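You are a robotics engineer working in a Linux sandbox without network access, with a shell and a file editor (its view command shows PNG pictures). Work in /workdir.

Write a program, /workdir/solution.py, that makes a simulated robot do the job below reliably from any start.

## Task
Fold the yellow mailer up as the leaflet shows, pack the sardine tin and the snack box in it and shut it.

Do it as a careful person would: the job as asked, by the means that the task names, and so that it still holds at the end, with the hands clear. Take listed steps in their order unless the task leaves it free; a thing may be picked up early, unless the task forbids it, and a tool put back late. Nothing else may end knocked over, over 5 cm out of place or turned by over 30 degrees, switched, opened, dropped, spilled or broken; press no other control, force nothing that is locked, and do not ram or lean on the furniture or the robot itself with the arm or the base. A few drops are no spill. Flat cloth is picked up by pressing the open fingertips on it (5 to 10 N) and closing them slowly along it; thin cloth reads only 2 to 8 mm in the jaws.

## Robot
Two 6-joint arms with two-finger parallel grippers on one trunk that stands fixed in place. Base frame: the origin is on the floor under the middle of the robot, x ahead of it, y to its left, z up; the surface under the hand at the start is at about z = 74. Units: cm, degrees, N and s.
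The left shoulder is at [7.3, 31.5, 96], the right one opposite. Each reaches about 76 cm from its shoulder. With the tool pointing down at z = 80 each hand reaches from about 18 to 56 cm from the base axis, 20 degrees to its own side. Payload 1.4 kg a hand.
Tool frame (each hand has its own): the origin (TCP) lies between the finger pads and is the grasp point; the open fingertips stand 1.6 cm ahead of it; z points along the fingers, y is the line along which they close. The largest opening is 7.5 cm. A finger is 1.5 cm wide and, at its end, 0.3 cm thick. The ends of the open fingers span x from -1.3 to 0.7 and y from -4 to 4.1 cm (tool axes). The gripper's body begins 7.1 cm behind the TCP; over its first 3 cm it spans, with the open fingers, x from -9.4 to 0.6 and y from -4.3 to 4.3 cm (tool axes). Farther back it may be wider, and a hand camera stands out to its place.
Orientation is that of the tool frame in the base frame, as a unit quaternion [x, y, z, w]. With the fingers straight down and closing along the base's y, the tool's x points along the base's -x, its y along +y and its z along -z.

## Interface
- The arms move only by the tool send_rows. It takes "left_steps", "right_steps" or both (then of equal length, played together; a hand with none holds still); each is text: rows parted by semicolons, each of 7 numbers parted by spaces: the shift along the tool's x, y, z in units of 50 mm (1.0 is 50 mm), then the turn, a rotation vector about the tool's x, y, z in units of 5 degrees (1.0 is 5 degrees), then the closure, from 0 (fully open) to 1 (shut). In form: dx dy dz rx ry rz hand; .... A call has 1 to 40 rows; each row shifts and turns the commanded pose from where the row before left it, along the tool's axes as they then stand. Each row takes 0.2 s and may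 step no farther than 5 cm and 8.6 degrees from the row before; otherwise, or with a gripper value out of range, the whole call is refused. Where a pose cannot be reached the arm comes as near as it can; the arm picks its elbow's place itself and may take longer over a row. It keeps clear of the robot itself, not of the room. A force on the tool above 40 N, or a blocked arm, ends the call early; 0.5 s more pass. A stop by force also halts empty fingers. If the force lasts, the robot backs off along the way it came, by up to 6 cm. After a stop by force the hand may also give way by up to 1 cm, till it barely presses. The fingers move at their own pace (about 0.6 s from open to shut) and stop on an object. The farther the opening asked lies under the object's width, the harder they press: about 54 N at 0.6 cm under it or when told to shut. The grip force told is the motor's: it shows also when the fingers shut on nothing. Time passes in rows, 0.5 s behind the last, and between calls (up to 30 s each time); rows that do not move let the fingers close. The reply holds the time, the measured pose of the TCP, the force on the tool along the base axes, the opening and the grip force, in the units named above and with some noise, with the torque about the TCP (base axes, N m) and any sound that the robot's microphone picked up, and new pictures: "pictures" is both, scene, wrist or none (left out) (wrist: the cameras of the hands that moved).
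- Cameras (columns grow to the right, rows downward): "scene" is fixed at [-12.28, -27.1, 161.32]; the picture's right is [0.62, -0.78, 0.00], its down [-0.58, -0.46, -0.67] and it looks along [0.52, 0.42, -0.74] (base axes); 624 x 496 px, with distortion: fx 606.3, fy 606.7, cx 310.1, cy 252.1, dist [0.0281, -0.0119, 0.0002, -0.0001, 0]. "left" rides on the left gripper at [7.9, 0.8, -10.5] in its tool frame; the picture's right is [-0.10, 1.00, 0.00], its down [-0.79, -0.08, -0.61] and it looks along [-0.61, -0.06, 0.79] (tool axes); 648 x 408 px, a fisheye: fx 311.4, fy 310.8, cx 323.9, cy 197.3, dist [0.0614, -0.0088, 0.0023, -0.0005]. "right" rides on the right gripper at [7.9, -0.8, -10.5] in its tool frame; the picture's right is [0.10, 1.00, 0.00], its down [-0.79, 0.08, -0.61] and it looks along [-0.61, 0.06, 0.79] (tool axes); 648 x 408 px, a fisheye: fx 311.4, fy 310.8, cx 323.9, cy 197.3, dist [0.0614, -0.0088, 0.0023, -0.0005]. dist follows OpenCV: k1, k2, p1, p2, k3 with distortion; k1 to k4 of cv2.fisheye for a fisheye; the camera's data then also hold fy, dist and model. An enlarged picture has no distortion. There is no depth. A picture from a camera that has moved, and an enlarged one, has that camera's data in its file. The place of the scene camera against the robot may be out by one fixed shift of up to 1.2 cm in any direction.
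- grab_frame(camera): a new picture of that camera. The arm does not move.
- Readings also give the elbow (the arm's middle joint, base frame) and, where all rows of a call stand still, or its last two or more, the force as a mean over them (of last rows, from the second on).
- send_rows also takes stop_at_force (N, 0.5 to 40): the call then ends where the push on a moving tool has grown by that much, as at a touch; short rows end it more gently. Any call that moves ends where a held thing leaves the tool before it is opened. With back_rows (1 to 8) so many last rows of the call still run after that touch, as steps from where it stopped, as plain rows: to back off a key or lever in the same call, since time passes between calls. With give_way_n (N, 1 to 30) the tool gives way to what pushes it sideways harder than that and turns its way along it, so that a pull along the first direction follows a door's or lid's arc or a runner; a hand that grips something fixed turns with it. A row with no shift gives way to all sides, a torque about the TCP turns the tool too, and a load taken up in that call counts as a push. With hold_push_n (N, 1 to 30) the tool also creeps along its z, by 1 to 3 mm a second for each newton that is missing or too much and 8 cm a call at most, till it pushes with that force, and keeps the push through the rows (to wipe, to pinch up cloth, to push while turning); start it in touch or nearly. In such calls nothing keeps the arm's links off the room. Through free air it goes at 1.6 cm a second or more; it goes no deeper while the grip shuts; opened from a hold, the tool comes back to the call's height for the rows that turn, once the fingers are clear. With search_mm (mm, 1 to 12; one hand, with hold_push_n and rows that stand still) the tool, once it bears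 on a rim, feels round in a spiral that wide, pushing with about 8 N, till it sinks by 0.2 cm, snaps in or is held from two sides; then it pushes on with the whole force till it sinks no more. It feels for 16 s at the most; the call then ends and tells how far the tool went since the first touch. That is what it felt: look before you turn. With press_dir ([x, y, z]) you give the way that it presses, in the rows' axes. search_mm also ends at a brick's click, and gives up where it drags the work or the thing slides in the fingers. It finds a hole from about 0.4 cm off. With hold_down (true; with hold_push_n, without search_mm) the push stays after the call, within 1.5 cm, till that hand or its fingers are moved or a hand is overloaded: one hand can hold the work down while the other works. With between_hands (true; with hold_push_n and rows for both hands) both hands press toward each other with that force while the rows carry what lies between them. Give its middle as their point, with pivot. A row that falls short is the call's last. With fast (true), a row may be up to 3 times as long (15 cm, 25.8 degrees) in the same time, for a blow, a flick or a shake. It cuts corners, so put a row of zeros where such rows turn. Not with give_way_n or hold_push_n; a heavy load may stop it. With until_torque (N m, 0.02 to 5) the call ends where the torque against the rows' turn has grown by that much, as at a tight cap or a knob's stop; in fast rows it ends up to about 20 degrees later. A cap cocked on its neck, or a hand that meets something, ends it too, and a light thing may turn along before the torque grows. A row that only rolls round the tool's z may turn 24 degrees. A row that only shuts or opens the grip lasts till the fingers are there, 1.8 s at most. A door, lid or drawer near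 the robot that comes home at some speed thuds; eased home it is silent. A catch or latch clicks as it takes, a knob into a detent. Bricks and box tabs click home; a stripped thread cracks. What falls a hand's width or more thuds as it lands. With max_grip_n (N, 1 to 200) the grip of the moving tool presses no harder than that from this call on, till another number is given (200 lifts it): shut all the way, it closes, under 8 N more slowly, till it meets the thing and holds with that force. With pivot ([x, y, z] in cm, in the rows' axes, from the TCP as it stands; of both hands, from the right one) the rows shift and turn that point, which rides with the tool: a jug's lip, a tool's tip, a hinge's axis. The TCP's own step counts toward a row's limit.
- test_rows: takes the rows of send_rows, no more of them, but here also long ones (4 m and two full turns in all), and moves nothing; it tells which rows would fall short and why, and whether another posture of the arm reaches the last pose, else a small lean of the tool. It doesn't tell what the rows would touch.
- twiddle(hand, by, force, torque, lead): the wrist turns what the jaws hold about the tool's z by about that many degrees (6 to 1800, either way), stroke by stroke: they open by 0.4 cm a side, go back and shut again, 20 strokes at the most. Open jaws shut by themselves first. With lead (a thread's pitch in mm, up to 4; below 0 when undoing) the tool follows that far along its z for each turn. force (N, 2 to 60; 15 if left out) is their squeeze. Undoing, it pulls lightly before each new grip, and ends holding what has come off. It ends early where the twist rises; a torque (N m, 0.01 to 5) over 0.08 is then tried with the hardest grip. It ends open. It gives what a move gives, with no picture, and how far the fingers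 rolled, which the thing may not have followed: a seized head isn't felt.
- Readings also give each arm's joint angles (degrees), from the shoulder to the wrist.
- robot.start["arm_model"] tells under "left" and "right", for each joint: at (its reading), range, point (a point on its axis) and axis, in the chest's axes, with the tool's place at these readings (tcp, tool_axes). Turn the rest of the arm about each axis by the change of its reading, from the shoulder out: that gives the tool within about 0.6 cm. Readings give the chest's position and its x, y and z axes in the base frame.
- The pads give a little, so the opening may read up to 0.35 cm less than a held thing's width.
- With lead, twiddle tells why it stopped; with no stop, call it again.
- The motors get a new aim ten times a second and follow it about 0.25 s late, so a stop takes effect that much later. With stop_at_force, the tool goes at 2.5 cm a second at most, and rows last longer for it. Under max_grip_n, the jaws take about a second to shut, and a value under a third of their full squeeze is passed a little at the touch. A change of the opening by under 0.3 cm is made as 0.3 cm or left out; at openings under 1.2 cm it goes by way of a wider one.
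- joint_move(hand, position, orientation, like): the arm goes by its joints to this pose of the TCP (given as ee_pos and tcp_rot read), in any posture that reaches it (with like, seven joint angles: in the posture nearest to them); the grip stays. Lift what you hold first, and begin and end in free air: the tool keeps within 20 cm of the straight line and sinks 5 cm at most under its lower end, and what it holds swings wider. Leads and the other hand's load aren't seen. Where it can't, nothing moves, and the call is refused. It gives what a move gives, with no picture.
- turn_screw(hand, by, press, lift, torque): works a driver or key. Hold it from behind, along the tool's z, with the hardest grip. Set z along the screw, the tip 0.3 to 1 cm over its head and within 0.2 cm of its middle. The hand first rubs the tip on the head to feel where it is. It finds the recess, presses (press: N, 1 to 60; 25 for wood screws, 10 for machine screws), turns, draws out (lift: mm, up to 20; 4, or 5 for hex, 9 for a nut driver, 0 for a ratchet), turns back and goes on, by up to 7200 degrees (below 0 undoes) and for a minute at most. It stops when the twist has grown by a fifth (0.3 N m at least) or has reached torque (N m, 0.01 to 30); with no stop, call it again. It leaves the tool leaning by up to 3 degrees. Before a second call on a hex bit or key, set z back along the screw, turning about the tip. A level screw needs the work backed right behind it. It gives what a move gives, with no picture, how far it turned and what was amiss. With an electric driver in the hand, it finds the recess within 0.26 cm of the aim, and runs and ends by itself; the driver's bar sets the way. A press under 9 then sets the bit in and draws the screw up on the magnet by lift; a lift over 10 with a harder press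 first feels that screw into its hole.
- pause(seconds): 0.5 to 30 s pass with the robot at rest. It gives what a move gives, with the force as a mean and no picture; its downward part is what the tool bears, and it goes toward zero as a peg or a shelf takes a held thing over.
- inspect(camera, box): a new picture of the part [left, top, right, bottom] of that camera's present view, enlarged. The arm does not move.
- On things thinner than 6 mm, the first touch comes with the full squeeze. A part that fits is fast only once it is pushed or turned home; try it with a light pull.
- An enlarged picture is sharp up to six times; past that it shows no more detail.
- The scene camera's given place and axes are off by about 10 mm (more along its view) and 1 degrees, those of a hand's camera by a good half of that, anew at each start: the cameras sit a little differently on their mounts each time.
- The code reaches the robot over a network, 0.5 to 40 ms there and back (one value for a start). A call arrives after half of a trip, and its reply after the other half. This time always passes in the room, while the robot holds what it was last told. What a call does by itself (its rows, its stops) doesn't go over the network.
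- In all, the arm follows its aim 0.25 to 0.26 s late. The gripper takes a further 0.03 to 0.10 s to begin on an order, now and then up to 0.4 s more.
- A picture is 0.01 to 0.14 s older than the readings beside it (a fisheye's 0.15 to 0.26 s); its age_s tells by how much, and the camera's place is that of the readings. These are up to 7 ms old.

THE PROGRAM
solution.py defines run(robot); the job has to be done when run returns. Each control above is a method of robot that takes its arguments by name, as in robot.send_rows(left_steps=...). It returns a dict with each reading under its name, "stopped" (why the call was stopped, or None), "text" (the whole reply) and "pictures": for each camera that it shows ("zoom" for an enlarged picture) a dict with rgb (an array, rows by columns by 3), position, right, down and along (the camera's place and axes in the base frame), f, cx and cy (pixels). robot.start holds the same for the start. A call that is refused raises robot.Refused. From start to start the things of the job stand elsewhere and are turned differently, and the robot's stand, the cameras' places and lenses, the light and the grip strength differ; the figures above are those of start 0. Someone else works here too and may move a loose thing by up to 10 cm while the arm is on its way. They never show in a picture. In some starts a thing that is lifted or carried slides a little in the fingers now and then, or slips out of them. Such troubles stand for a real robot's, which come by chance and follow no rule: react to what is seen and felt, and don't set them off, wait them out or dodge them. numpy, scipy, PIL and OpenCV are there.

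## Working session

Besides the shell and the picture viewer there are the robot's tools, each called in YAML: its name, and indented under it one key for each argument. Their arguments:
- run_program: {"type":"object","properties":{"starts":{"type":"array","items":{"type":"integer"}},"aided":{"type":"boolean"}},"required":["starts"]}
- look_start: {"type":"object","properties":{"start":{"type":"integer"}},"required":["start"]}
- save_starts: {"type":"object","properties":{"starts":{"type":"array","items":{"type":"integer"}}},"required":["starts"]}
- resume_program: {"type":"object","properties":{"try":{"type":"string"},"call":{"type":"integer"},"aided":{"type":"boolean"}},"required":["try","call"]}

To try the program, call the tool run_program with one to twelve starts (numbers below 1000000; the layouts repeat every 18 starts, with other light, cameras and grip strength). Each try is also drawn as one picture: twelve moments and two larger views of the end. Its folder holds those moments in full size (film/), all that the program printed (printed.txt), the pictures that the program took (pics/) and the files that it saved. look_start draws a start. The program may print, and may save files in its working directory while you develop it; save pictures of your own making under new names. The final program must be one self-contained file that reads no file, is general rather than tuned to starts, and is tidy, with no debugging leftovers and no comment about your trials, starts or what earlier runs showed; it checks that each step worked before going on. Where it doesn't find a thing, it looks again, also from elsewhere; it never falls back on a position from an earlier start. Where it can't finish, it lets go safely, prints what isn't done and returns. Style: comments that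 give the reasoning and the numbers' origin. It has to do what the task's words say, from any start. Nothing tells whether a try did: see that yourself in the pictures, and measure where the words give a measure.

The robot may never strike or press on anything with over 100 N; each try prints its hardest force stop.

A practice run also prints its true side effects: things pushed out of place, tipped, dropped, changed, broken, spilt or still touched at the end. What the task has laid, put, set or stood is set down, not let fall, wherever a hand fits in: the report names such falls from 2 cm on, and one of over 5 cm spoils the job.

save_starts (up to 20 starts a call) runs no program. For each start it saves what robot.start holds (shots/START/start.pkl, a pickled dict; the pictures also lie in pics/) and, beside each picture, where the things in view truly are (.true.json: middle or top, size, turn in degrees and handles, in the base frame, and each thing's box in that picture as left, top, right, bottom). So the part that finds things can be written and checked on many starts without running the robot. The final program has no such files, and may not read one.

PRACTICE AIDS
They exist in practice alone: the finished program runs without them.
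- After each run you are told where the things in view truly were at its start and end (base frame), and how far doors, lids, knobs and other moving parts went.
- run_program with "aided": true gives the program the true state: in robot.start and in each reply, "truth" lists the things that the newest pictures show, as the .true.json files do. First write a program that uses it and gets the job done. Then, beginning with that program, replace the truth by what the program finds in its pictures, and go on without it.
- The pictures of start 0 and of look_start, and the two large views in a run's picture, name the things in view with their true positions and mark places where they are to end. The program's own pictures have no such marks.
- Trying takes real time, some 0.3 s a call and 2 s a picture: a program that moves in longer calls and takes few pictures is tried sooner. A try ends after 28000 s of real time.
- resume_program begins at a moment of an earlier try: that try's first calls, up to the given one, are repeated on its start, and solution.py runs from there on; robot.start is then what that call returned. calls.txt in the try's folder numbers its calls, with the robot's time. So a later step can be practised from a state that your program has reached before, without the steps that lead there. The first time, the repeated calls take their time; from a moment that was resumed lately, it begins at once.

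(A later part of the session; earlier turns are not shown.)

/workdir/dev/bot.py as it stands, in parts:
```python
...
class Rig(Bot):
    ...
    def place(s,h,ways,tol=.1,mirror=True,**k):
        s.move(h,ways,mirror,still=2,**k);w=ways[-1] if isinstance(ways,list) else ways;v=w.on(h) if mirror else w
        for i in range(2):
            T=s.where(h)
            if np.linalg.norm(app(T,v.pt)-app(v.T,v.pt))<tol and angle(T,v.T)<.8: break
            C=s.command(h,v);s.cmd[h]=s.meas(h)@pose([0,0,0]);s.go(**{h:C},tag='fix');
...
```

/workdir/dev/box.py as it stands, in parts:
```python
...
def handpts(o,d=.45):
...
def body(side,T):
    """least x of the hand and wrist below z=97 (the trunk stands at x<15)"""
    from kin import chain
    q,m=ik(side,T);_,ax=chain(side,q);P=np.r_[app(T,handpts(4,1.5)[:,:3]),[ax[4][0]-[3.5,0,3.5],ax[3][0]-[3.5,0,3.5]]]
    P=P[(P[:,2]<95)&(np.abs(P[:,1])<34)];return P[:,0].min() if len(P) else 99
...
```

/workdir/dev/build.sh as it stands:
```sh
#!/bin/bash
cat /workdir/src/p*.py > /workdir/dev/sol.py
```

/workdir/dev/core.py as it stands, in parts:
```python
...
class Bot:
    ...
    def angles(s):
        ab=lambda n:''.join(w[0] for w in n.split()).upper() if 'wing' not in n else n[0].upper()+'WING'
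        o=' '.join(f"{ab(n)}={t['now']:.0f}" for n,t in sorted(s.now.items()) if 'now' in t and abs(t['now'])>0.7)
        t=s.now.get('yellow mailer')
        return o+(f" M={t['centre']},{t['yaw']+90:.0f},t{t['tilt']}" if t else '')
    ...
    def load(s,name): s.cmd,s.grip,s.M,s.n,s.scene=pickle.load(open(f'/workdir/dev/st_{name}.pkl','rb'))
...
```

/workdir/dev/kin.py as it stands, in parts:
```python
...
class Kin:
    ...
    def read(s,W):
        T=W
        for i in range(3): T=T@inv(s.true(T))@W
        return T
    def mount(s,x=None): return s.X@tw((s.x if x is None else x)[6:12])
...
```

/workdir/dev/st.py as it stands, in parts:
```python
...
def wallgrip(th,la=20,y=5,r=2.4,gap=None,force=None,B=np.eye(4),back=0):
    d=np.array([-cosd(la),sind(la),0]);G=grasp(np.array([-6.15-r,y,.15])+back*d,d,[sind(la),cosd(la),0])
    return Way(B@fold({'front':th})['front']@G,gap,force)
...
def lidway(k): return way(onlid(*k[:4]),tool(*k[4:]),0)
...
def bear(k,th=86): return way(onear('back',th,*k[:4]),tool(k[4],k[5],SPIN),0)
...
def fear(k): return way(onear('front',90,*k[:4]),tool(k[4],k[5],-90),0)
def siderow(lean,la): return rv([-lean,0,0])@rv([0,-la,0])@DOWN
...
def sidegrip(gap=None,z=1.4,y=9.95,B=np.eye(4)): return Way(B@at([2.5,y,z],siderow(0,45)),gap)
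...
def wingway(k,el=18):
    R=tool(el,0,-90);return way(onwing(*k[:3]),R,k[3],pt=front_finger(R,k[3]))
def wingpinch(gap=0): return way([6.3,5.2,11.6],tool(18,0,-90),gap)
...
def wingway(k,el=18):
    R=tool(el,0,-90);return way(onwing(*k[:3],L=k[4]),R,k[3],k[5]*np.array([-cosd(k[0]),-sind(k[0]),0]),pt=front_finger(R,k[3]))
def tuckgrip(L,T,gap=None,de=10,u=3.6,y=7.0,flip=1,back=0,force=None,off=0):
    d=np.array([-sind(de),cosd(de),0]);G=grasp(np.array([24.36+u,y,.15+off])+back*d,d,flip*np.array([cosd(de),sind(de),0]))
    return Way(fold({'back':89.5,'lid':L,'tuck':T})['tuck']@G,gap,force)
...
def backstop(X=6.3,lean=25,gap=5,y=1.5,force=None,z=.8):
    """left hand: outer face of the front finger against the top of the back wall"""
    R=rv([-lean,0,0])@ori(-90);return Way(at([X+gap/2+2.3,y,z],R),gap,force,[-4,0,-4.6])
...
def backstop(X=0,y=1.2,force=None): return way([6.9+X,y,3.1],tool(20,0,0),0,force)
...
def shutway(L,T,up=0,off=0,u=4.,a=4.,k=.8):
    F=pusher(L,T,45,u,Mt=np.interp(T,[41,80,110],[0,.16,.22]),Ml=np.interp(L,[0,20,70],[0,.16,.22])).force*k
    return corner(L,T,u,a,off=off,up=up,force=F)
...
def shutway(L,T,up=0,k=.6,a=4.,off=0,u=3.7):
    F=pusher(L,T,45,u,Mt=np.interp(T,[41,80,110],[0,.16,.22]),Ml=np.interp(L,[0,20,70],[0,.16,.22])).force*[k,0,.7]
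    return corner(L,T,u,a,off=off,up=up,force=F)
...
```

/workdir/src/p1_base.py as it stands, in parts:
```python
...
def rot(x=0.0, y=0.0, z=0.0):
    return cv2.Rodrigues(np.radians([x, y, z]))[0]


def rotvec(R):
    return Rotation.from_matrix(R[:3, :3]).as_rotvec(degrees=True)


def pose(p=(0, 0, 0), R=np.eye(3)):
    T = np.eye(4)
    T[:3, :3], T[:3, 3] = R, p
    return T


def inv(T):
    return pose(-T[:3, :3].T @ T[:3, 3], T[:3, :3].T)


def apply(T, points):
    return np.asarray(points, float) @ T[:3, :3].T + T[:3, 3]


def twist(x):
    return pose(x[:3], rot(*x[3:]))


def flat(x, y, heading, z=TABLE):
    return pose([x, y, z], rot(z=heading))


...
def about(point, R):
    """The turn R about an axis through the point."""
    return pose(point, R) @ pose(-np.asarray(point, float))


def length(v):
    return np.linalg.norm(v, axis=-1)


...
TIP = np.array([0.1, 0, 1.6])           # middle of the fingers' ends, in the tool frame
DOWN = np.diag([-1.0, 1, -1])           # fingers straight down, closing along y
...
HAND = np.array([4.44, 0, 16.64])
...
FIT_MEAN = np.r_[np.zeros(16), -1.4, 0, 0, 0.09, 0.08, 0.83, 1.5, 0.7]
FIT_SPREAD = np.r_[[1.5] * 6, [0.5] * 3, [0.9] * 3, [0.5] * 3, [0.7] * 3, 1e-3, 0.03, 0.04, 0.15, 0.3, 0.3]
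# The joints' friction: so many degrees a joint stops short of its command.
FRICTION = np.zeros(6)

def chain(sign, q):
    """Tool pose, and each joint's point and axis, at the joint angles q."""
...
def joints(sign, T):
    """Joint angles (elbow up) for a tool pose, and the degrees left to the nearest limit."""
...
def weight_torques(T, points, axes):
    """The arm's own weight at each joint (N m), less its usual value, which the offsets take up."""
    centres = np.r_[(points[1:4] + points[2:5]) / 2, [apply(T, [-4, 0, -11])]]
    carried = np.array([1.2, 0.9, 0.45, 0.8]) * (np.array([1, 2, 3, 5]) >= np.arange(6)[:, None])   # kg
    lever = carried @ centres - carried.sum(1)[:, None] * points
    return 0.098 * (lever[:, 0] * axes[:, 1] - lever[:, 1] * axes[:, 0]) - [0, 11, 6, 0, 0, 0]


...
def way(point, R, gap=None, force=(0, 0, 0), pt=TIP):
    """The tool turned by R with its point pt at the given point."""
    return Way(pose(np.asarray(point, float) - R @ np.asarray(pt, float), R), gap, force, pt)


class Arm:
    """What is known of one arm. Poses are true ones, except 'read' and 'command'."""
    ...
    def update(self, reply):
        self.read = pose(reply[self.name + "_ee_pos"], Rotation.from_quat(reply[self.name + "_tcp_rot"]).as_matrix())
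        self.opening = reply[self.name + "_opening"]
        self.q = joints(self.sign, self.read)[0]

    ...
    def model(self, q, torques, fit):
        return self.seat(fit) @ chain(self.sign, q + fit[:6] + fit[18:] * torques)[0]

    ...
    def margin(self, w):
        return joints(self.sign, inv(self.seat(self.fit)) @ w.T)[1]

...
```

run_program:
  starts: [15,2,9]
  aided: true

```text
start 15: the program ran to its end; ended at 57 s after 36 calls; force stops 0; side effects: none; picture: runs/062_start15/film.png
truly, at the start (base frame, cm): yellow mailer middle [41.2, 0.2, 74.1], turned -81.0 degrees; sardine tin middle [54.1, 31.5, 75.0], turned -29.0 degrees; yellow mailer inside top [41.6, 0.2, 74.3], turned -81.0 degrees; snack box middle [59.5, -28.3, 75.0], turned 142.0 degrees; saltine stack middle [50.2, 48.2, 78.3], turned -83.0 degrees; tomato paste can middle [50.2, 57.0, 78.3], turned -83.0 degrees; saltine stack middle [59.0, 57.0, 78.3], turned -97.0 degrees; salsa jar middle [59.0, 48.2, 78.0], turned -97.0 degrees; drying sachet pack middle [54.2, -51.0, 79.2], turned -83.0 degrees; storage caddy middle [56.2, 74.5, 77.0], turned -90.0 degrees; yellow mailer left inner wall middle [38.1, 20.4, 74.1], turned to 0.0 degrees (shut 90.0, open 0.0); tomato paste can middle [67.8, 48.2, 78.3], turned -97.0 degrees; salsa jar middle [67.8, 57.0, 78.0], turned -83.0 degrees; yellow mailer right inner wall middle [44.4, -20.0, 74.1], turned to 0.0 degrees (shut 90.0, open 0.0); yellow mailer left wall top middle [38.6, 17.0, 74.1], turned to 0.0 degrees (shut 90.0, open 0.0); yellow mailer right front ear middle [34.1, -13.8, 74.1], turned to -0.0 degrees (shut 90.0, open 0.0)
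truly, at the end (base frame, cm): yellow mailer middle [41.2, 0.2, 74.1], turned -81.0 degrees; sardine tin middle [54.1, 31.5, 75.0], turned -29.0 degrees; yellow mailer inside top [41.6, 0.2, 74.3], turned -81.0 degrees; snack box middle [59.5, -28.3, 75.0], turned 142.0 degrees; yellow mailer left inner wall middle [38.1, 20.4, 74.1], turned to 0.0 degrees (shut 90.0, open 0.0); yellow mailer left wall top middle [38.6, 17.0, 74.1], turned to 0.0 degrees (shut 90.0, open 0.0); yellow mailer right inner wall middle [44.4, -20.0, 74.1], turned to 0.0 degrees (shut 90.0, open 0.0); yellow mailer right front ear middle [34.1, -13.8, 74.1], turned to -0.0 degrees (shut 90.0, open 0.0); yellow mailer right wall top middle [43.9, -16.6, 74.1], turned to 0.0 degrees (shut 90.0, open 0.0); yellow mailer left outer wall middle [39.2, 13.5, 74.1], turned to 0.0 degrees (shut 90.0, open 0.0); yellow mailer right outer wall middle [43.3, -13.2, 74.1], turned to 0.0 degrees (shut 90.0, open 0.0); yellow mailer left front ear middle [30.2, 11.4, 74.1], turned to -0.0 degrees (shut 90.0, open 0.0); yellow mailer left back ear middle [48.3, 14.2, 74.1], turned to 0.0 degrees (shut 90.0, open 0.0); yellow mailer right back ear middle [52.3, -11.0, 74.1], turned to 0.0 degrees (shut 90.0, open 0.0); yellow mailer front wall middle [32.1, -1.2, 74.1], turned to 0.0 degrees (shut 90.0, open 0.0); yellow mailer left lid wing middle [57.8, 14.4, 74.1], turned to 0.0 degrees (shut 90.0, open 0.0)
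truly, parts that move: yellow mailer left inner wall turns from 90 (shut) to 0 (open) degrees: 0 at the start, 0 to 0 on the way, 0 at the end; yellow mailer right inner wall turns from 90 (shut) to 0 (open) degrees: 0 at the start, 0 to 0 on the way, 0 at the end; yellow mailer left wall top turns from 90 (shut) to 0 (open) degrees: 0 at the start, 0 to 0 on the way, 0 at the end; yellow mailer right front ear turns from 90 (shut) to 0 (open) degrees: -0 at the start, -0 to -0 on the way, -0 at the end; yellow mailer right wall top turns from 90 (shut) to 0 (open) degrees: 0 at the start, 0 to 0 on the way, 0 at the end; yellow mailer left outer wall turns from 90 (shut) to 0 (open) degrees: 0 at the start, 0 to 0 on the way, 0 at the end; yellow mailer right outer wall turns from 90 (shut) to 0 (open) degrees: 0 at the start, 0 to 0 on the way, 0 at the end; yellow mailer left front ear turns from 90 (shut) to 0 (open) degrees: -0 at the start, -0 to -0 on the way, -0 at the end

start 2: the program ran to its end; ended at 57 s after 36 calls; force stops 0; side effects: none; picture: runs/062_start2/film.png
truly, at the start (base frame, cm): yellow mailer middle [28.4, -6.4, 74.1], turned -75.0 degrees; sardine tin middle [53.8, 22.5, 75.0], turned 56.0 degrees; yellow mailer inside top [28.8, -6.3, 74.3], turned -75.0 degrees; snack box middle [46.4, -26.1, 75.0], turned 81.0 degrees; saltine stack middle [45.2, 43.2, 78.3], turned -83.0 degrees; tomato paste can middle [45.2, 52.0, 78.3], turned -83.0 degrees; salsa jar middle [54.0, 43.2, 78.0], turned -97.0 degrees; drying sachet pack middle [49.2, -56.0, 79.2], turned -83.0 degrees; saltine stack middle [54.0, 52.0, 78.3], turned -97.0 degrees; yellow mailer right inner wall middle [33.5, -26.2, 74.1], turned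 to 0.0 degrees (shut 90.0, open 0.0); yellow mailer right wall top middle [32.7, -22.9, 74.1], turned to 0.0 degrees (shut 90.0, open 0.0); yellow mailer right front ear middle [22.7, -21.1, 74.1], turned to -0.0 degrees (shut 90.0, open 0.0); yellow mailer right outer wall middle [31.8, -19.5, 74.1], turned to 0.0 degrees (shut 90.0, open 0.0); yellow mailer left inner wall middle [23.3, 13.3, 74.1], turned to 0.0 degrees (shut 90.0, open 0.0); bag clip pack middle [57.2, -53.5, 79.2], turned -86.0 degrees; tomato paste can middle [62.8, 43.2, 78.3], turned -97.0 degrees
truly, at the end (base frame, cm): yellow mailer middle [28.4, -6.4, 74.1], turned -75.0 degrees; sardine tin middle [53.8, 22.5, 75.0], turned 56.0 degrees; yellow mailer inside top [28.8, -6.3, 74.3], turned -75.0 degrees; snack box middle [46.4, -26.1, 75.0], turned 81.0 degrees; yellow mailer right wall top middle [32.7, -22.9, 74.1], turned to 0.0 degrees (shut 90.0, open 0.0); yellow mailer right outer wall middle [31.8, -19.5, 74.1], turned to 0.0 degrees (shut 90.0, open 0.0); yellow mailer right back ear middle [40.5, -16.5, 74.1], turned to 0.0 degrees (shut 90.0, open 0.0); yellow mailer right inner wall middle [33.5, -26.2, 74.1], turned to 0.0 degrees (shut 90.0, open 0.0); yellow mailer left back ear middle [34.1, 8.2, 74.1], turned to 0.0 degrees (shut 90.0, open 0.0); yellow mailer left lid wing middle [43.4, 9.4, 74.1], turned to 0.0 degrees (shut 90.0, open 0.0); yellow mailer right front ear middle [22.7, -21.1, 74.1], turned to -0.0 degrees (shut 90.0, open 0.0); yellow mailer right lid wing middle [49.2, -12.9, 74.1], turned to 0.0 degrees (shut 90.0, open 0.0); yellow mailer left inner wall middle [23.3, 13.3, 74.1], turned to 0.0 degrees (shut 90.0, open 0.0); yellow mailer left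 wall top middle [24.1, 10.0, 74.1], turned to 0.0 degrees (shut 90.0, open 0.0); yellow mailer back wall middle [37.4, -4.1, 74.1], turned to -0.0 degrees (shut 90.0, open 0.0); yellow mailer left outer wall middle [25.0, 6.6, 74.1], turned to 0.0 degrees (shut 90.0, open 0.0)
truly, parts that move: yellow mailer right inner wall turns from 90 (shut) to 0 (open) degrees: 0 at the start, 0 to 0 on the way, 0 at the end; yellow mailer right wall top turns from 90 (shut) to 0 (open) degrees: 0 at the start, 0 to 0 on the way, 0 at the end; yellow mailer right front ear turns from 90 (shut) to 0 (open) degrees: -0 at the start, -0 to -0 on the way, -0 at the end; yellow mailer right outer wall turns from 90 (shut) to 0 (open) degrees: 0 at the start, 0 to 0 on the way, 0 at the end; yellow mailer left inner wall turns from 90 (shut) to 0 (open) degrees: 0 at the start, 0 to 0 on the way, 0 at the end; yellow mailer right back ear turns from 90 (shut) to 0 (open) degrees: 0 at the start, 0 to 0 on the way, 0 at the end; yellow mailer left back ear turns from 90 (shut) to 0 (open) degrees: 0 at the start, 0 to 0 on the way, 0 at the end; yellow mailer left lid wing turns from 90 (shut) to 0 (open) degrees: 0 at the start, 0 to 0 on the way, 0 at the end

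start 9: the program ran to its end; ended at 59 s after 36 calls; force stops 0; side effects: none; picture: runs/062_start9/film.png
truly, at the start (base frame, cm): yellow mailer middle [36.1, 10.3, 74.1], turned -102.0 degrees; sardine tin middle [41.4, 32.3, 75.3], turned -33.0 degrees; yellow mailer inside top [36.5, 10.2, 74.3], turned -102.0 degrees; snack box middle [48.3, -22.7, 75.0], turned -152.0 degrees; yellow mailer right inner wall middle [31.9, -9.7, 74.1], turned to 0.0 degrees (shut 90.0, open 0.0); yellow mailer right wall top middle [32.6, -6.3, 74.1], turned to 0.0 degrees (shut 90.0, open 0.0); yellow mailer right outer wall middle [33.3, -2.9, 74.1], turned to 0.0 degrees (shut 90.0, open 0.0); yellow mailer right back ear middle [42.5, -4.0, 74.1], turned to 0.0 degrees (shut 90.0, open 0.0); yellow mailer right front ear middle [24.5, -0.3, 74.1], turned to -0.0 degrees (shut 90.0, open 0.0); yellow mailer left front ear middle [29.8, 24.7, 74.2], turned to -0.0 degrees (shut 90.0, open 0.0); yellow mailer left outer wall middle [38.9, 23.5, 74.2], turned to 0.0 degrees (shut 90.0, open 0.0); yellow mailer left wall top middle [39.6, 26.9, 74.1], turned to -0.0 degrees (shut 90.0, open 0.0); yellow mailer left inner wall middle [40.3, 30.3, 74.1], turned to 0.0 degrees (shut 90.0, open 0.0); yellow mailer front wall middle [27.0, 12.2, 74.1], turned to 0.0 degrees (shut 90.0, open 0.0); yellow mailer right lid wing middle [51.9, -4.8, 74.1], turned to 0.0 degrees (shut 90.0, open 0.0); yellow mailer left back ear middle [47.7, 20.9, 74.1], turned to 0.0 degrees (shut 90.0, open 0.0)
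truly, at the end (base frame, cm): yellow mailer middle [36.1, 10.3, 74.1], turned -102.0 degrees; sardine tin middle [41.4, 32.3, 75.3], turned -33.0 degrees; yellow mailer inside top [36.5, 10.2, 74.3], turned -102.0 degrees; snack box middle [48.3, -22.7, 75.0], turned -152.0 degrees; yellow mailer left outer wall middle [38.9, 23.5, 74.2], turned to 0.0 degrees (shut 90.0, open 0.0); yellow mailer left wall top middle [39.6, 26.9, 74.1], turned to -0.0 degrees (shut 90.0, open 0.0); yellow mailer left front ear middle [29.8, 24.7, 74.2], turned to -0.0 degrees (shut 90.0, open 0.0); yellow mailer left inner wall middle [40.3, 30.3, 74.1], turned to 0.0 degrees (shut 90.0, open 0.0); yellow mailer left back ear middle [47.7, 20.9, 74.1], turned to 0.0 degrees (shut 90.0, open 0.0); yellow mailer right inner wall middle [31.9, -9.7, 74.1], turned to 0.0 degrees (shut 90.0, open 0.0); yellow mailer front wall middle [27.0, 12.2, 74.1], turned to 0.0 degrees (shut 90.0, open 0.0); yellow mailer right wall top middle [32.6, -6.3, 74.1], turned to 0.0 degrees (shut 90.0, open 0.0); yellow mailer back wall middle [45.2, 8.4, 74.1], turned to 0.0 degrees (shut 90.0, open 0.0); yellow mailer right back ear middle [42.5, -4.0, 74.1], turned to 0.0 degrees (shut 90.0, open 0.0); yellow mailer right outer wall middle [33.3, -2.9, 74.1], turned to 0.0 degrees (shut 90.0, open 0.0); yellow mailer left lid wing middle [56.6, 17.8, 74.1], turned to 0.0 degrees (shut 90.0, open 0.0)
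truly, parts that move: yellow mailer right inner wall turns from 90 (shut) to 0 (open) degrees: 0 at the start, 0 to 0 on the way, 0 at the end; yellow mailer right wall top turns from 90 (shut) to 0 (open) degrees: 0 at the start, 0 to 0 on the way, 0 at the end; yellow mailer right outer wall turns from 90 (shut) to 0 (open) degrees: 0 at the start, 0 to 0 on the way, 0 at the end; yellow mailer right back ear turns from 90 (shut) to 0 (open) degrees: 0 at the start, 0 to 0 on the way, 0 at the end; yellow mailer right front ear turns from 90 (shut) to 0 (open) degrees: -0 at the start, -0 to -0 on the way, -0 at the end; yellow mailer left front ear turns from 90 (shut) to 0 (open) degrees: -0 at the start, -0 to -0 on the way, -0 at the end; yellow mailer left outer wall turns from 90 (shut) to 0 (open) degrees: 0 at the start, 0 to 0 on the way, 0 at the end; yellow mailer left wall top turns from 90 (shut) to 0 (open) degrees: -0 at the start, -0 to -0 on the way, -0 at the end
```

```bash
cd /workdir/runs; head -14 062_start15/log.txt; cat > /tmp/t.py <<'E'
import pickle,numpy as np
np.set_printoptions(suppress=True,precision=2,linewidth=200)
for s in(15,2,9):
    D=pickle.load(open(f'/workdir/runs/062_start{s}/fr.pkl','rb'))
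    for h in('left','right'):
        E=[d for d in D if d[0]==h and d[1] in('m0','m1')]
        e=np.array([d[2]-d[3] for d in E]);l=np.array([d[4] for d in E]);g=np.array([d[5] for d in E]);o=[]
        for j in range(6):
            A=np.c_[l[:,j],np.ones(len(E)),g[:,j]];x=np.linalg.lstsq(A,e[:,j],rcond=1e-3)[0];o.append([*x,(A@x-e[:,j]).std(),e[:,j].std()])
        o=np.array(o).T;print(s,h,'fr',o[0],'off',o[1],'g',o[2]);print('      res',o[3],'raw',o[4])
D=pickle.load(open(f'/workdir/runs/062_start15/fr.pkl','rb'));p=None
for d in D:
    if d[0]=='left':
        if p is not None: print(d[1],(d[2]-p).round(1),d[2]-d[3])
        p=d[2]
E
python3 /tmp/t.py; ls -la --time-style=full-iso 062_start*/log.txt 062_start*/film.png
```

```text
left start [27. 13. 89. 80.  1. 27.] [-0.27 -0.12  0.18  0.02  0.23 -0.27] [-1.  -1.   1.   1.   0.3 -1. ]
left jm [27. 13. 89. 80.  1. 27.] [-0.31 -0.14  0.18  0.04  0.23 -0.31] [-1.  -1.   1.   1.   0.3 -1. ]
right start [-27.  13.  89.  80.  -1. -27.] [ 0.3   0.22 -0.29 -0.06 -0.12  0.3 ] [ 1.   1.  -1.  -1.  -0.5  1. ]
right jm [-27.  13.  89.  80.  -1. -27.] [ 0.06  0.25 -0.31 -0.   -0.03  0.17] [ 1.   1.  -1.  -1.  -0.5  1. ]
3.1
left m0 [ -9.   1. 120.  43.  -2.  35.] [-0.24 -0.    0.21 -0.24  0.1   0.06] [-1.   0.   1.  -1.  -0.4  1. ]
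right m0 [  9.   1. 120.  43.   2. -35.] [ 0.17  0.16  0.33 -0.27 -0.01 -0.23] [ 1.   0.   1.  -1.   0.4 -1. ]
left wait [ -9.   1. 120.  43.  -2.  35.] [-0.25  0.11  0.07 -0.11  0.13  0.05] [-1.   0.   1.  -1.  -0.4  1. ]
right wait [  9.   1. 120.  43.   2. -35.] [ 0.18  0.19  0.23 -0.2  -0.01 -0.21] [ 1.   0.   1.  -1.   0.4 -1. ]
left m1 [-12.   4. 121.  39.  -2.  37.] [-0.41  0.17 -0.16  0.24  0.04 -0.09] [-1.  1.  1. -1. -1.  1.]
right m1 [ 12.   4. 121.  39.   2. -37.] [ 0.19  0.02  0.08  0.14 -0.06 -0.34] [ 1.  1.  1. -1.  1. -1.]
left m0 [-11.   6. 117.  43.  -4.  36.] [-0.04 -0.17 -0.01  0.07 -0.11 -0.16] [ 1.  1. -1.  1. -1. -1.]
right m0 [ 11.   6. 117.  43.   4. -36.] [ 0.05 -0.06  0.03  0.03  0.11  0.01] [-1.  1. -1.  1.  1.  1.]
left m1 [ 12.  31.  90.  62. -30.  29.] [-0.05  0.03  0.44 -0.35 -0.26 -0.41] [ 1.  1. -1.  1. -1. -1.]
15 left fr [0.15 0.24 0.27 0.24 0.14 0.16] off [-0.11  0.08 -0.37  0.02  0.11 -0.02] g [ 0.    0.02 -0.18 -0.04 -0.45  6.6 ]
      res [0.11 0.17 0.25 0.26 0.12 0.15] raw [0.19 0.3  0.36 0.35 0.18 0.21]
15 right fr [0.12 0.23 0.19 0.07 0.18 0.13] off [ 0.12 -0.23 -0.03  0.08 -0.11 -0.01] g [  0.    -0.03  -0.02  -0.22   0.1  -10.48]
      res [0.11 0.16 0.18 0.19 0.13 0.16] raw [0.16 0.27 0.26 0.21 0.21 0.23]
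2 left fr [0.09 0.21 0.19 0.09 0.18 0.09] off [-0.11  0.13  0.37  0.11  0.14 -0.05] g [ 0.    0.01  0.28 -0.52 -0.42  2.48]
      res [0.1  0.17 0.23 0.21 0.14 0.13] raw [0.13 0.27 0.31 0.25 0.22 0.15]
2 right fr [0.1  0.2  0.22 0.14 0.12 0.17] off [ 0.08  0.14 -0.25  0.06 -0.14 -0.02] g [ 0.    0.02 -0.08 -0.05 -0.62  6.15]
      res [0.11 0.14 0.17 0.19 0.14 0.2 ] raw [0.15 0.25 0.28 0.23 0.19 0.25]
9 left fr [0.11 0.26 0.23 0.19 0.14 0.17] off [-0.14 -0.04 -0.27 -0.04  0.14 -0.07] g [ 0.   -0.01 -0.1   0.17 -0.32 -1.5 ]
      res [0.1  0.14 0.18 0.19 0.15 0.2 ] raw [0.14 0.29 0.28 0.26 0.2  0.26]
9 right fr [0.13 0.23 0.21 0.19 0.16 0.07] off [ 0.13  0.01 -0.19  0.05 -0.13 -0.01] g [ 0.   -0.01 -0.04 -0.08 -0.24 -7.86]
      res [0.11 0.2  0.18 0.2  0.11 0.15] raw [0.17 0.3  0.28 0.28 0.19 0.18]
jm [0. 0. 0. 0. 0. 0.] [-0.31 -0.14  0.18  0.04  0.23 -0.31]
m0 [-36.3 -11.7  31.6 -37.4  -2.3   7.9] [-0.24 -0.    0.21 -0.24  0.1   0.06]
wait [0. 0. 0. 0. 0. 0.] [-0.25  0.11  0.07 -0.11  0.13  0.05]
m1 [-3.2  3.1  0.4 -4.  -0.2  1.7] [-0.41  0.17 -0.16  0.24  0.04 -0.09]
m0 [ 1.6  1.8 -3.4  3.8 -2.6 -1.4] [-0.04 -0.17 -0.01  0.07 -0.11 -0.16]
m1 [ 22.6  25.3 -27.3  19.7 -25.6  -6.8] [-0.05  0.03  0.44 -0.35 -0.26 -0.41]
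m0 [-11.9 -18.9  21.  -26.4   4.   -9.9] [-0.1  -0.09  0.24 -0.46  0.19  0.14]
wait [0. 0. 0. 0. 0. 0.] [-0.12 -0.1   0.22 -0.42  0.2   0.13]
m1 [ 1.2 -2.1  1.5  1.1 -0.9 -1.5] [ 0.14 -0.1   0.03  0.16 -0.23  0.02]
m0 [-11.5 -18.   19.1   0.2  26.4  12. ] [-0.28  0.01  0.01 -0.11  0.31 -0.  ]
m1 [ 2.9 -0.8 -6.8  4.  -9.7 -9.6] [ 0.07 -0.37 -0.05  0.16  0.08 -0.4 ]
m0 [ 1.8  2.2 -3.2  3.8 -2.3 -0.4] [ 0.18  0.38 -0.53  0.61 -0.24 -0.12]
wait [0. 0. 0. 0. 0. 0.] [ 0.18  0.36 -0.51  0.61 -0.24 -0.12]
m1 [  0.9  18.5 -12.4   5.7 -15.1  10.6] [-0.08  0.16 -0.44  0.54  0.05  0.31]
m0 [  6.9   7.7 -11.    5.   -8.3  -7.2] [-0.07  0.36 -0.47  0.24 -0.15 -0.31]
m1 [-0.4  2.2 -2.6 -0.5  1.1 -1.8] [-0.46  0.43 -0.58  0.23  0.17  0.01]
m0 [-19.1  -9.2   5.4   6.2  32.8  17.1] [-0.09 -0.38  0.14 -0.08 -0.03  0.21]
wait [0. 0. 0. 0. 0. 0.] [-0.15 -0.32  0.08  0.01  0.1   0.16]
m1 [  8.5 -11.8  17.8 -10.3 -11.3   0.7] [-0.11 -0.15 -0.1   0.1   0.08 -0.06]
m0 [-2.   4.4 -4.9  0.6  0.2 -0.3] [-0.26  0.31 -0.37  0.14  0.17 -0.15]
m1 [  4.8 -11.1   6.   -7.4 -15.2   4.1] [ 0.24 -0.25  0.32 -0.22 -0.42  0.3 ]
m0 [ 3.7 10.6 -8.9  3.7  4.7  3.7] [ 0.14  0.23 -0.23  0.15  0.26  0.24]
wait [0. 0. 0. 0. 0. 0.] [-0.05  0.25 -0.26  0.19  0.35  0.07]
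m1 [ 1.7  2.7 -0.8  3.7 -2.5  2.1] [ 0.11  0.41 -0.62  0.54 -0.16  0.29]
m0 [ -1.2 -15.2  23.9 -17.2   6.6  12. ] [-0.22 -0.63  0.59 -0.61  0.24  0.06]
m1 [ -7.7  16.5 -22.8  12.    5.4 -11. ] [-0.26  0.28 -0.31  0.24  0.17 -0.12]
m0 [-2.7 -0.7  0.3  2.5  5.9 -3.9] [-0.29 -0.22  0.01  0.22  0.2  -0.07]
wait [0. 0. 0. 0. 0. 0.] [-0.28 -0.23  0.01  0.22  0.2  -0.06]
m1 [ -2.6  -6.2   2.4 -16.5 -12.  -26.6] [-0.28 -0.17  0.35 -0.47 -0.01  0.06]
m0 [  8.9  14.2 -15.1  20.8  -4.2  15.5] [ 0.02  0.38 -0.69  0.62 -0.09  0.33]
m1 [-1.9 -9.2 12.1 -9.7  0.2 -0.7] [-0.27 -0.23  0.21 -0.3   0.02  0.  ]
m0 [-1.5 10.1 -4.8  8.5  8.2  6.6] [-0.23  0.22 -0.31  0.4   0.23  0.25]
wait [0. 0. 0. 0. 0. 0.] [-0.23  0.22 -0.31  0.4   0.23  0.25]
m1 [  5.7 -13.1  12.6 -13.5 -16.3  -5.9] [ 0.09 -0.54  0.49 -0.51 -0.09 -0.27]
-rw-r--r-- 1 agent agent 1490556 1970-01-01 00:00:00.000000000 +0000 062_start15/film.png
-rw-r--r-- 1 agent agent    7473 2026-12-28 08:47:37.772711827 +0000 062_start15/log.txt
-rw-r--r-- 1 agent agent 1464581 1970-01-01 00:00:00.000000000 +0000 062_start2/film.png
-rw-r--r-- 1 agent agent    7461 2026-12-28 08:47:38.704711861 +0000 062_start2/log.txt
-rw-r--r-- 1 agent agent 1465365 1970-01-01 00:00:00.000000000 +0000 062_start9/film.png
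-rw-r--r-- 1 agent agent    7449 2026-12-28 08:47:39.288711882 +0000 062_start9/log.txt
```

```bash
cd /workdir/src; sed -i 's/^FRICTION = np.zeros(6)/FRICTION = np.array([0.12, 0.23, 0.22, 0.14, 0.15, 0.13])/' p1_base.py; cat > p2_box.py <<'E'


# ---------------------------------------------------------------- the mailer
# Its frame: origin under the middle of the floor, X toward the lid, Y to the left. The sizes
# are measured on the flat blank; a crease turns about the middle of the card's thickness.

CARD = 0.3
HALF_X, RIM, LID_CREASE, TUCK_CREASE = 6.15, 6.4, 12.44, 24.36


def symmetric(half):
    return half + [(x, -y) for x, y in half[::-1] if y]


# name: (parent, a point of the crease, direction away from the crease, outline)
PANELS = {
    "floor": (None, (0, 0), (1, 0), symmetric([(-HALF_X, 10.32), (HALF_X, 10.32)])),
    "front": ("floor", (-HALF_X, 0), (-1, 0),
              symmetric([(-11.31, 0), (-11.45, 0.55), (-11.85, 0.95), (-12.4, 1.1), (-12.4, 10.03), (-HALF_X, 10.03)])),
    "back": ("floor", (HALF_X, 0), (1, 0), symmetric([(HALF_X, 10.03), (LID_CREASE, 10.03)])),
    "lid": ("back", (LID_CREASE, 0), (1, 0), symmetric([(LID_CREASE, 9.25), (TUCK_CREASE, 9.25)])),
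    "tuck": ("lid", (TUCK_CREASE, 0), (1, 0),
             symmetric([(TUCK_CREASE, 8.76), (28.0, 8.75), (28.75, 8.57), (29.49, 8.09), (29.93, 7.4), (30.12, 6.65)])),
}
SIDE_PANELS = {
    "front ear": ("front", (-HALF_X, 10), [(-12.19, 10), (-11.96, 13.25), (-10.6, 15.71), (-6.85, 15.71),
                                           (-6.47, 15.35), (-6.47, 10)]),
    "back ear": ("back", (HALF_X, 10), [(6.47, 10), (6.47, 15.35), (6.85, 15.71), (10.66, 15.71), (12.04, 13.25),
                                        (12.25, 10)]),
    "outer": ("floor", (0, 10.32), [(-6.3, 10.32), (-6.3, 16.65), (6.3, 16.65), (6.3, 10.32)]),
    "top": ("outer", (0, 16.63), [(-5.87, 16.63), (-5.87, 17.31), (5.87, 17.31), (5.87, 16.63)]),
    "inner": ("top", (0, 17.31), [(-5.87, 17.31), (-5.57, 23.37), (5.57, 23.37), (5.87, 17.31)]),
    "wing": ("lid", (LID_CREASE, 9.21), [(12.7, 9.21), (12.9, 10.15), (13.29, 11.03), (13.99, 11.91), (15.04, 12.86),
                                         (16.49, 13.85), (17.8, 14.59), (21.88, 14.59), (23.74, 9.21)]),
}
PANELS.update({f"{side} {name}": (f"{side} {parent}" if parent in SIDE_PANELS else parent, (x, sign * y), (0, sign),
                                  [(a, sign * b) for a, b in outline])
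               for side, sign in (("left", 1), ("right", -1))
               for name, (parent, (x, y), outline) in SIDE_PANELS.items()})


def fold(angles):
    """For each panel, the motion that takes it from its place in the flat blank to its folded place."""
    placed = {None: np.eye(4)}
    for name, (parent, crease, (dx, dy), _) in PANELS.items():
        a = angles.get(name, 0)
        placed[name] = placed[parent] @ about([*crease, CARD / 2], rot(a * dy, -a * dx)) if a else placed[parent]
    return placed


def on_panel(name, angles, x, y, off=0.0):
    """The point (x, y) of the flat blank when folded, off cm away from the panel's outer face."""
    return apply(fold(angles)[name], [x, y, -off])
E
../dev/build.sh; cat > /tmp/t.py <<'E'
import sys;sys.path.insert(0,'/workdir/dev')
import sol,st,box,numpy as np,itertools
from sol import *
np.set_printoptions(suppress=True,precision=2,linewidth=200)
A={'front':80,'back':70,'lid':20,'tuck':30,'left outer':50,'left top':20,'right wing':30,'left back ear':40};B={'front':80,'back':70,'lid':20,'tuck':30,'outL':50,'topL':20,'wingR':30,'beL':40}
print([np.abs(fold(A)[a]-box.fold(B)[b]).max().round(6) for a,b in(('tuck','tuck'),('left inner','inL'),('right wing','wingR'),('left back ear','beL'),('front','front'))])
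class R_: pass
a=Arm.__new__(Arm);a.sign=1;a.fit=FIT_MEAN.copy()
import pickle;s=pickle.load(open('/workdir/shots/15/start.pkl','rb'));a=Arm('left',s)
def view(target,l,sd,r,d=15):
    az=np.degrees(np.arctan2(target[1]-30,target[0]-6));R=rot(z=az)@rot(y=l)@rot(-sd)@rot(z=r)@DOWN
    return way(target,R,pt=[-4,0,d])
def jac(f):
    return np.array([(f(FIT_MEAN+np.eye(24)[i]*1e-3))/1e-3 for i in range(24)]).T
def J(T,cam):
    q=joints(1,T)[0];g=weight_torques(*chain(1,q))
    F=lambda x:a.model(q,g,x)@(a.mount@twist(x[6:12]) if cam else pose(TIP));T0=F(FIT_MEAN)
    D=lambda x:np.r_[F(x)[:3,3]-T0[:3,3],rotvec(F(x)@inv(T0))]
    j=jac(D);p=T0[:3,3]-[39,0,74]
    m=np.zeros((6,3));m[0,0]=m[1,1]=m[5,2]=-1;m[:3,2]=-np.radians(np.cross([0,0,1],p))
    return np.c_[j,m]
M=flat(39,0,0)
W=[st.wallgrip(89,42,4),st.wallgrip(46,42,5),st.way([-5.4,5,0],st.ori(-90)),st.way([9.7,6.5,.3],st.ori(-90,(0,25))),st.lidway(st.LID[1]),st.lidway(st.LID[-1]),st.bear(st.BEAR[1]),st.bear(st.BEAR[-1]),st.fear(st.FEAR[1]),st.fear(st.FEAR[-1]),st.way([1,21.8,1.2],st.siderow(58,22)),st.sidegrip(),st.wingway(st.WING[1]),st.wingpinch(),st.tuckgrip(0,0,de=-35,u=3.3,y=5.3),st.backstop(),st.shutway(46,105),st.way([0,0,1],st.ori(-90))]
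JW=np.vstack([J(M@w.T,0)[:3] for w in W]);print(np.array([joints(1,M@w.T)[0] for w in W]).round())
C=[]
for l,sd,r,d in itertools.product((15,0,-20,-40),(-40,-20,0,30,55),(-100,-50,0,50,100),(15,)):
    ok=0
    for t in([42,0,74],[35,0,74],[45,0,74]):
        w=view(t,l,sd,r,d);cam=w.T@a.mount;v=cam[:3,3]-t;el=np.degrees(np.arcsin(v[2]/length(v)))
        ok+=a.margin(w)>10 and el>38 and apply(w.T,box.handpts(7.5,1.5)[:,:3])[:,2].min()>80 and box.body('left',w.T)>19 and apply(w.T,-HAND)[0]<62
    if ok==3: w=view([42,0,74],l,sd,r,d);C.append(((l,sd,r,d),J(w.T,1)/np.array([.06]*3+[.15]*3)[:,None]))
print(len(C))
H=np.diag(1/np.r_[FIT_SPREAD,5,5,5]**2)
f=lambda x:np.concatenate([(lambda p:p[:2]/p[2]*311)(apply(inv(a.mount@twist(x[6:12])),[.65,y,1.55])) for y in(3.8,-3.8)])
jt=np.c_[jac(lambda x:f(x)-f(FIT_MEAN)),np.zeros((4,3))]/.7;H+=jt.T@jt
for i in range(12):
    sc=[np.trace(JW@np.linalg.solve(H+j.T@j,JW.T)) for _,j in C];k=int(np.argmin(sc));H+=C[k][1].T@C[k][1];print(C[k][0],np.sqrt(sc[k]/len(W)).round(3));del C[k]
E
python3 /tmp/t.py
```

```text
[np.float64(0.0), np.float64(0.0), np.float64(0.0), np.float64(0.0), np.float64(0.0)]
[[ -33.   25.  132.   -4.  -34.   49.]
 [ -50.   38.  163.  -79.   -2.   57.]
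 [ -47.   44.   97.   39.    0.   43.]
 [ -25.   54.   77.   38.  -23.   63.]
 [  -2.   94.   14.   65.  -74.   -7.]
 [ -21.   32.  110.   22.  -24.  -34.]
 [   1.   64.   81.   33.  -60.  -13.]
 [ -14.   49.  132.  -52.  -37.  -74.]
 [ -13.   16.  146.   -2.  -45.   64.]
 [ -24.   29.  125.    9.  -46.   67.]
 [  14.   43.  128.  -11.  -58.  -10.]
 [ -38.   30.  133.  -21.   26.  -29.]
 [  -1.   46.   85.   46.  -72.   86.]
 [ -13.   34.  110.    2.  -68.   54.]
 [ -10.   29.   97.   40.  -54. -108.]
 [ -15.   62.   91.   -8.  -65.  -37.]
 [ -45.   30.   91.   37.  -14.   43.]
 [ -46.   58.   68.   54.    0.   44.]]
7
(-20, 30, 100, 15) 0.473
(-20, -20, -50, 15) 0.262
(-40, 30, 100, 15) 0.182
(-20, 0, 100, 15) 0.158
(-20, 30, 50, 15) 0.146
(-20, 0, -100, 15) 0.14
(-20, 0, -50, 15) 0.138Traceback (most recent call last):
  File "/tmp/t.py", line 37, in <module>
    sc=[np.trace(JW@np.linalg.solve(H+j.T@j,JW.T)) for _,j in C];k=int(np.argmin(sc));H+=C[k][1].T@C[k][1];print(C[k][0],np.sqrt(sc[k]/len(W)).round(3));del C[k]
                                                                       ~~~~~~~~~^^^^
    return _wrapfunc(a, 'argmin', axis=axis, out=out, **kwds)
    return _wrapit(obj, method, *args, **kwds)
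    result = getattr(arr, method)(*args, **kwds)
ValueError: attempt to get argmin of an empty sequence
```

```bash
cd /workdir/src; python3 - <<'E'
s=open('/tmp/t.py').read()
i=s.index('C=[]');j=s.index('print(len(C))')
s=s[:i]+'''C=[];why=np.zeros(5)
for l,sd,r,d in itertools.product((10,-10,-25,-40),(-40,-20,0,30,55),(-100,-50,0,50,100),(15,)):
    ok=0
    for t in([41,0,74],[34,0,74]):
        w=view(t,l,sd,r,d);cam=w.T@a.mount;v=cam[:3,3]-t;el=np.degrees(np.arcsin(v[2]/length(v)))
        c=np.array([a.margin(w)>8,el>33,apply(w.T,box.handpts(7.5,1.5)[:,:3])[:,2].min()>79,box.body('left',w.T)>18,apply(w.T,-HAND)[0]<62]);why+=~c;ok+=c.all()
    if ok==2: w=view([41,0,74],l,sd,r,d);C.append(((l,sd,r,d),J(w.T,1)/np.array([.06]*3+[.15]*3)[:,None]))
print(why,[c[0][:3] for c in C])
'''+s[j:].replace('print(np.array','0 and print(np.array')
open('/tmp/t.py','w').write(s.replace('print(np.array([joints','0 and print(np.array([joints'))
E
python3 /tmp/t.py
```

```text
[np.float64(0.0), np.float64(0.0), np.float64(0.0), np.float64(0.0), np.float64(0.0)]
[89. 68. 52. 59.  0.] [(-10, -20, -100), (-10, -20, -50), (-10, 0, -100), (-10, 0, -50), (-10, 0, 0), (-10, 0, 50), (-10, 0, 100), (-10, 30, -50), (-10, 30, 0), (-10, 30, 50), (-10, 30, 100), (-25, 0, -100), (-25, 0, -50), (-25, 0, 100), (-25, 30, 50), (-25, 30, 100), (-40, 30, 100)]
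17
(-25, 30, 50, 15) 0.478
(-10, -20, -50, 15) 0.253
(-25, 0, 100, 15) 0.192
(-40, 30, 100, 15) 0.156
(-10, 30, -50, 15) 0.133
(-10, 30, 100, 15) 0.122
(-25, 0, -100, 15) 0.117
(-10, 0, 100, 15) 0.113
(-10, 30, 0, 15) 0.11
(-10, -20, -100, 15) 0.107
(-25, 0, -50, 15) 0.105
(-25, 30, 100, 15) 0.103
```

```bash
cd /workdir/src; python3 - <<'E'
s=open('/tmp/t.py').read()
i=s.index('C=[]')
s=s[:i]+'''
for l,sd,r,d in itertools.product((-10,-30),(50,60),(-100,-60,60,100),(20,)):
    for t in([41,0,74],[33,0,74]):
        w=view(t,l,sd,r,d);cam=w.T@a.mount;v=cam[:3,3]-t;el=np.degrees(np.arcsin(v[2]/length(v)))
        print((l,sd,r),np.array([a.margin(w),el,apply(w.T,box.handpts(7.5,1.5)[:,:3])[:,2].min(),box.body('left',w.T)]).round(),end=' ')
    print()
'''
open('/tmp/t2.py','w').write(s)
E
python3 /tmp/t2.py; cat > /tmp/t3.py <<'E'
import pickle,cv2,numpy as np
T=[]
for n in range(18):
    s=pickle.load(open(f'/workdir/shots/{n}/start.pkl','rb'))
    for c in('scene','right') if n%2 else('scene','left'):
        im=s['pictures'][c]['rgb'];h,sa,v=np.moveaxis(cv2.cvtColor(cv2.GaussianBlur(im,(0,0),1),cv2.COLOR_RGB2HSV_FULL).astype(float)*[360/256,1/255,1/255],-1,0)
        o=(im*.35).astype(np.uint8)
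        o[(h>28)&(h<68)&(sa>.45)&(v>.2)]=(255,255,0);o[(h>80)&(h<175)&(sa>.1)&(sa<.6)&(v>.18)]=(0,200,0);o[(h>195)&(h<240)&(sa>.4)&(v>.2)]=(0,80,255);o[((h<16)|(h>345))&(sa>.55)&(v>.25)]=(255,0,0)
        T.append(cv2.resize(o,(260,190),interpolation=cv2.INTER_AREA)[:,:,::-1])
cv2.imwrite('/tmp/v.png',np.vstack([np.hstack(T[i:i+6]) for i in range(0,36,6)]))
E
python3 /tmp/t3.py
```

```text
[np.float64(0.0), np.float64(0.0), np.float64(0.0), np.float64(0.0), np.float64(0.0)]
(-10, 50, -100) [-32.  20.  81.  45.] (-10, 50, -100) [-37.  20.  81.  40.] 
(-10, 50, -60) [-25.  18.  81.  47.] (-10, 50, -60) [-8. 18. 81. 41.] 
(-10, 50, 60) [-24.  52.  84.  44.] (-10, 50, 60) [-8. 52. 84. 38.] 
(-10, 50, 100) [-24.  60.  86.  45.] (-10, 50, 100) [-8. 60. 86. 38.] 
(-10, 60, -100) [-46.  10.  77.  48.] (-10, 60, -100) [-48.  10.  77.  42.] 
(-10, 60, -60) [-48.   9.  77.  48.] (-10, 60, -60) [-35.   9.  77.  42.] 
(-10, 60, 60) [-52.  43.  80.  46.] (-10, 60, 60) [-35.  43.  80.  40.] 
(-10, 60, 100) [-50.  51.  82.  47.] (-10, 60, 100) [-35.  51.  82.  40.] 
(-30, 50, -100) [-47.  19.  79.  41.] (-30, 50, -100) [-55.  19.  79.  36.] 
(-30, 50, -60) [-7. 13. 79. 42.] (-30, 50, -60) [-14.  13.  79.  37.] 
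(-30, 50, 60) [10. 38. 82. 35.] (-30, 50, 60) [12. 38. 82. 31.] 
(-30, 50, 100) [10. 51. 82. 41.] (-30, 50, 100) [12. 51. 82. 35.] 
(-30, 60, -100) [-62.  10.  76.  44.] (-30, 60, -100) [-56.  10.  76.  39.] 
(-30, 60, -60) [-25.   4.  75.  45.] (-30, 60, -60) [-28.   4.  75.  40.] 
(-30, 60, 60) [-28.  32.  78.  40.] (-30, 60, 60) [-11.  32.  78.  35.] 
(-30, 60, 100) [-28.  44.  79.  44.] (-30, 60, 100) [-11.  44.  79.  38.] 
```

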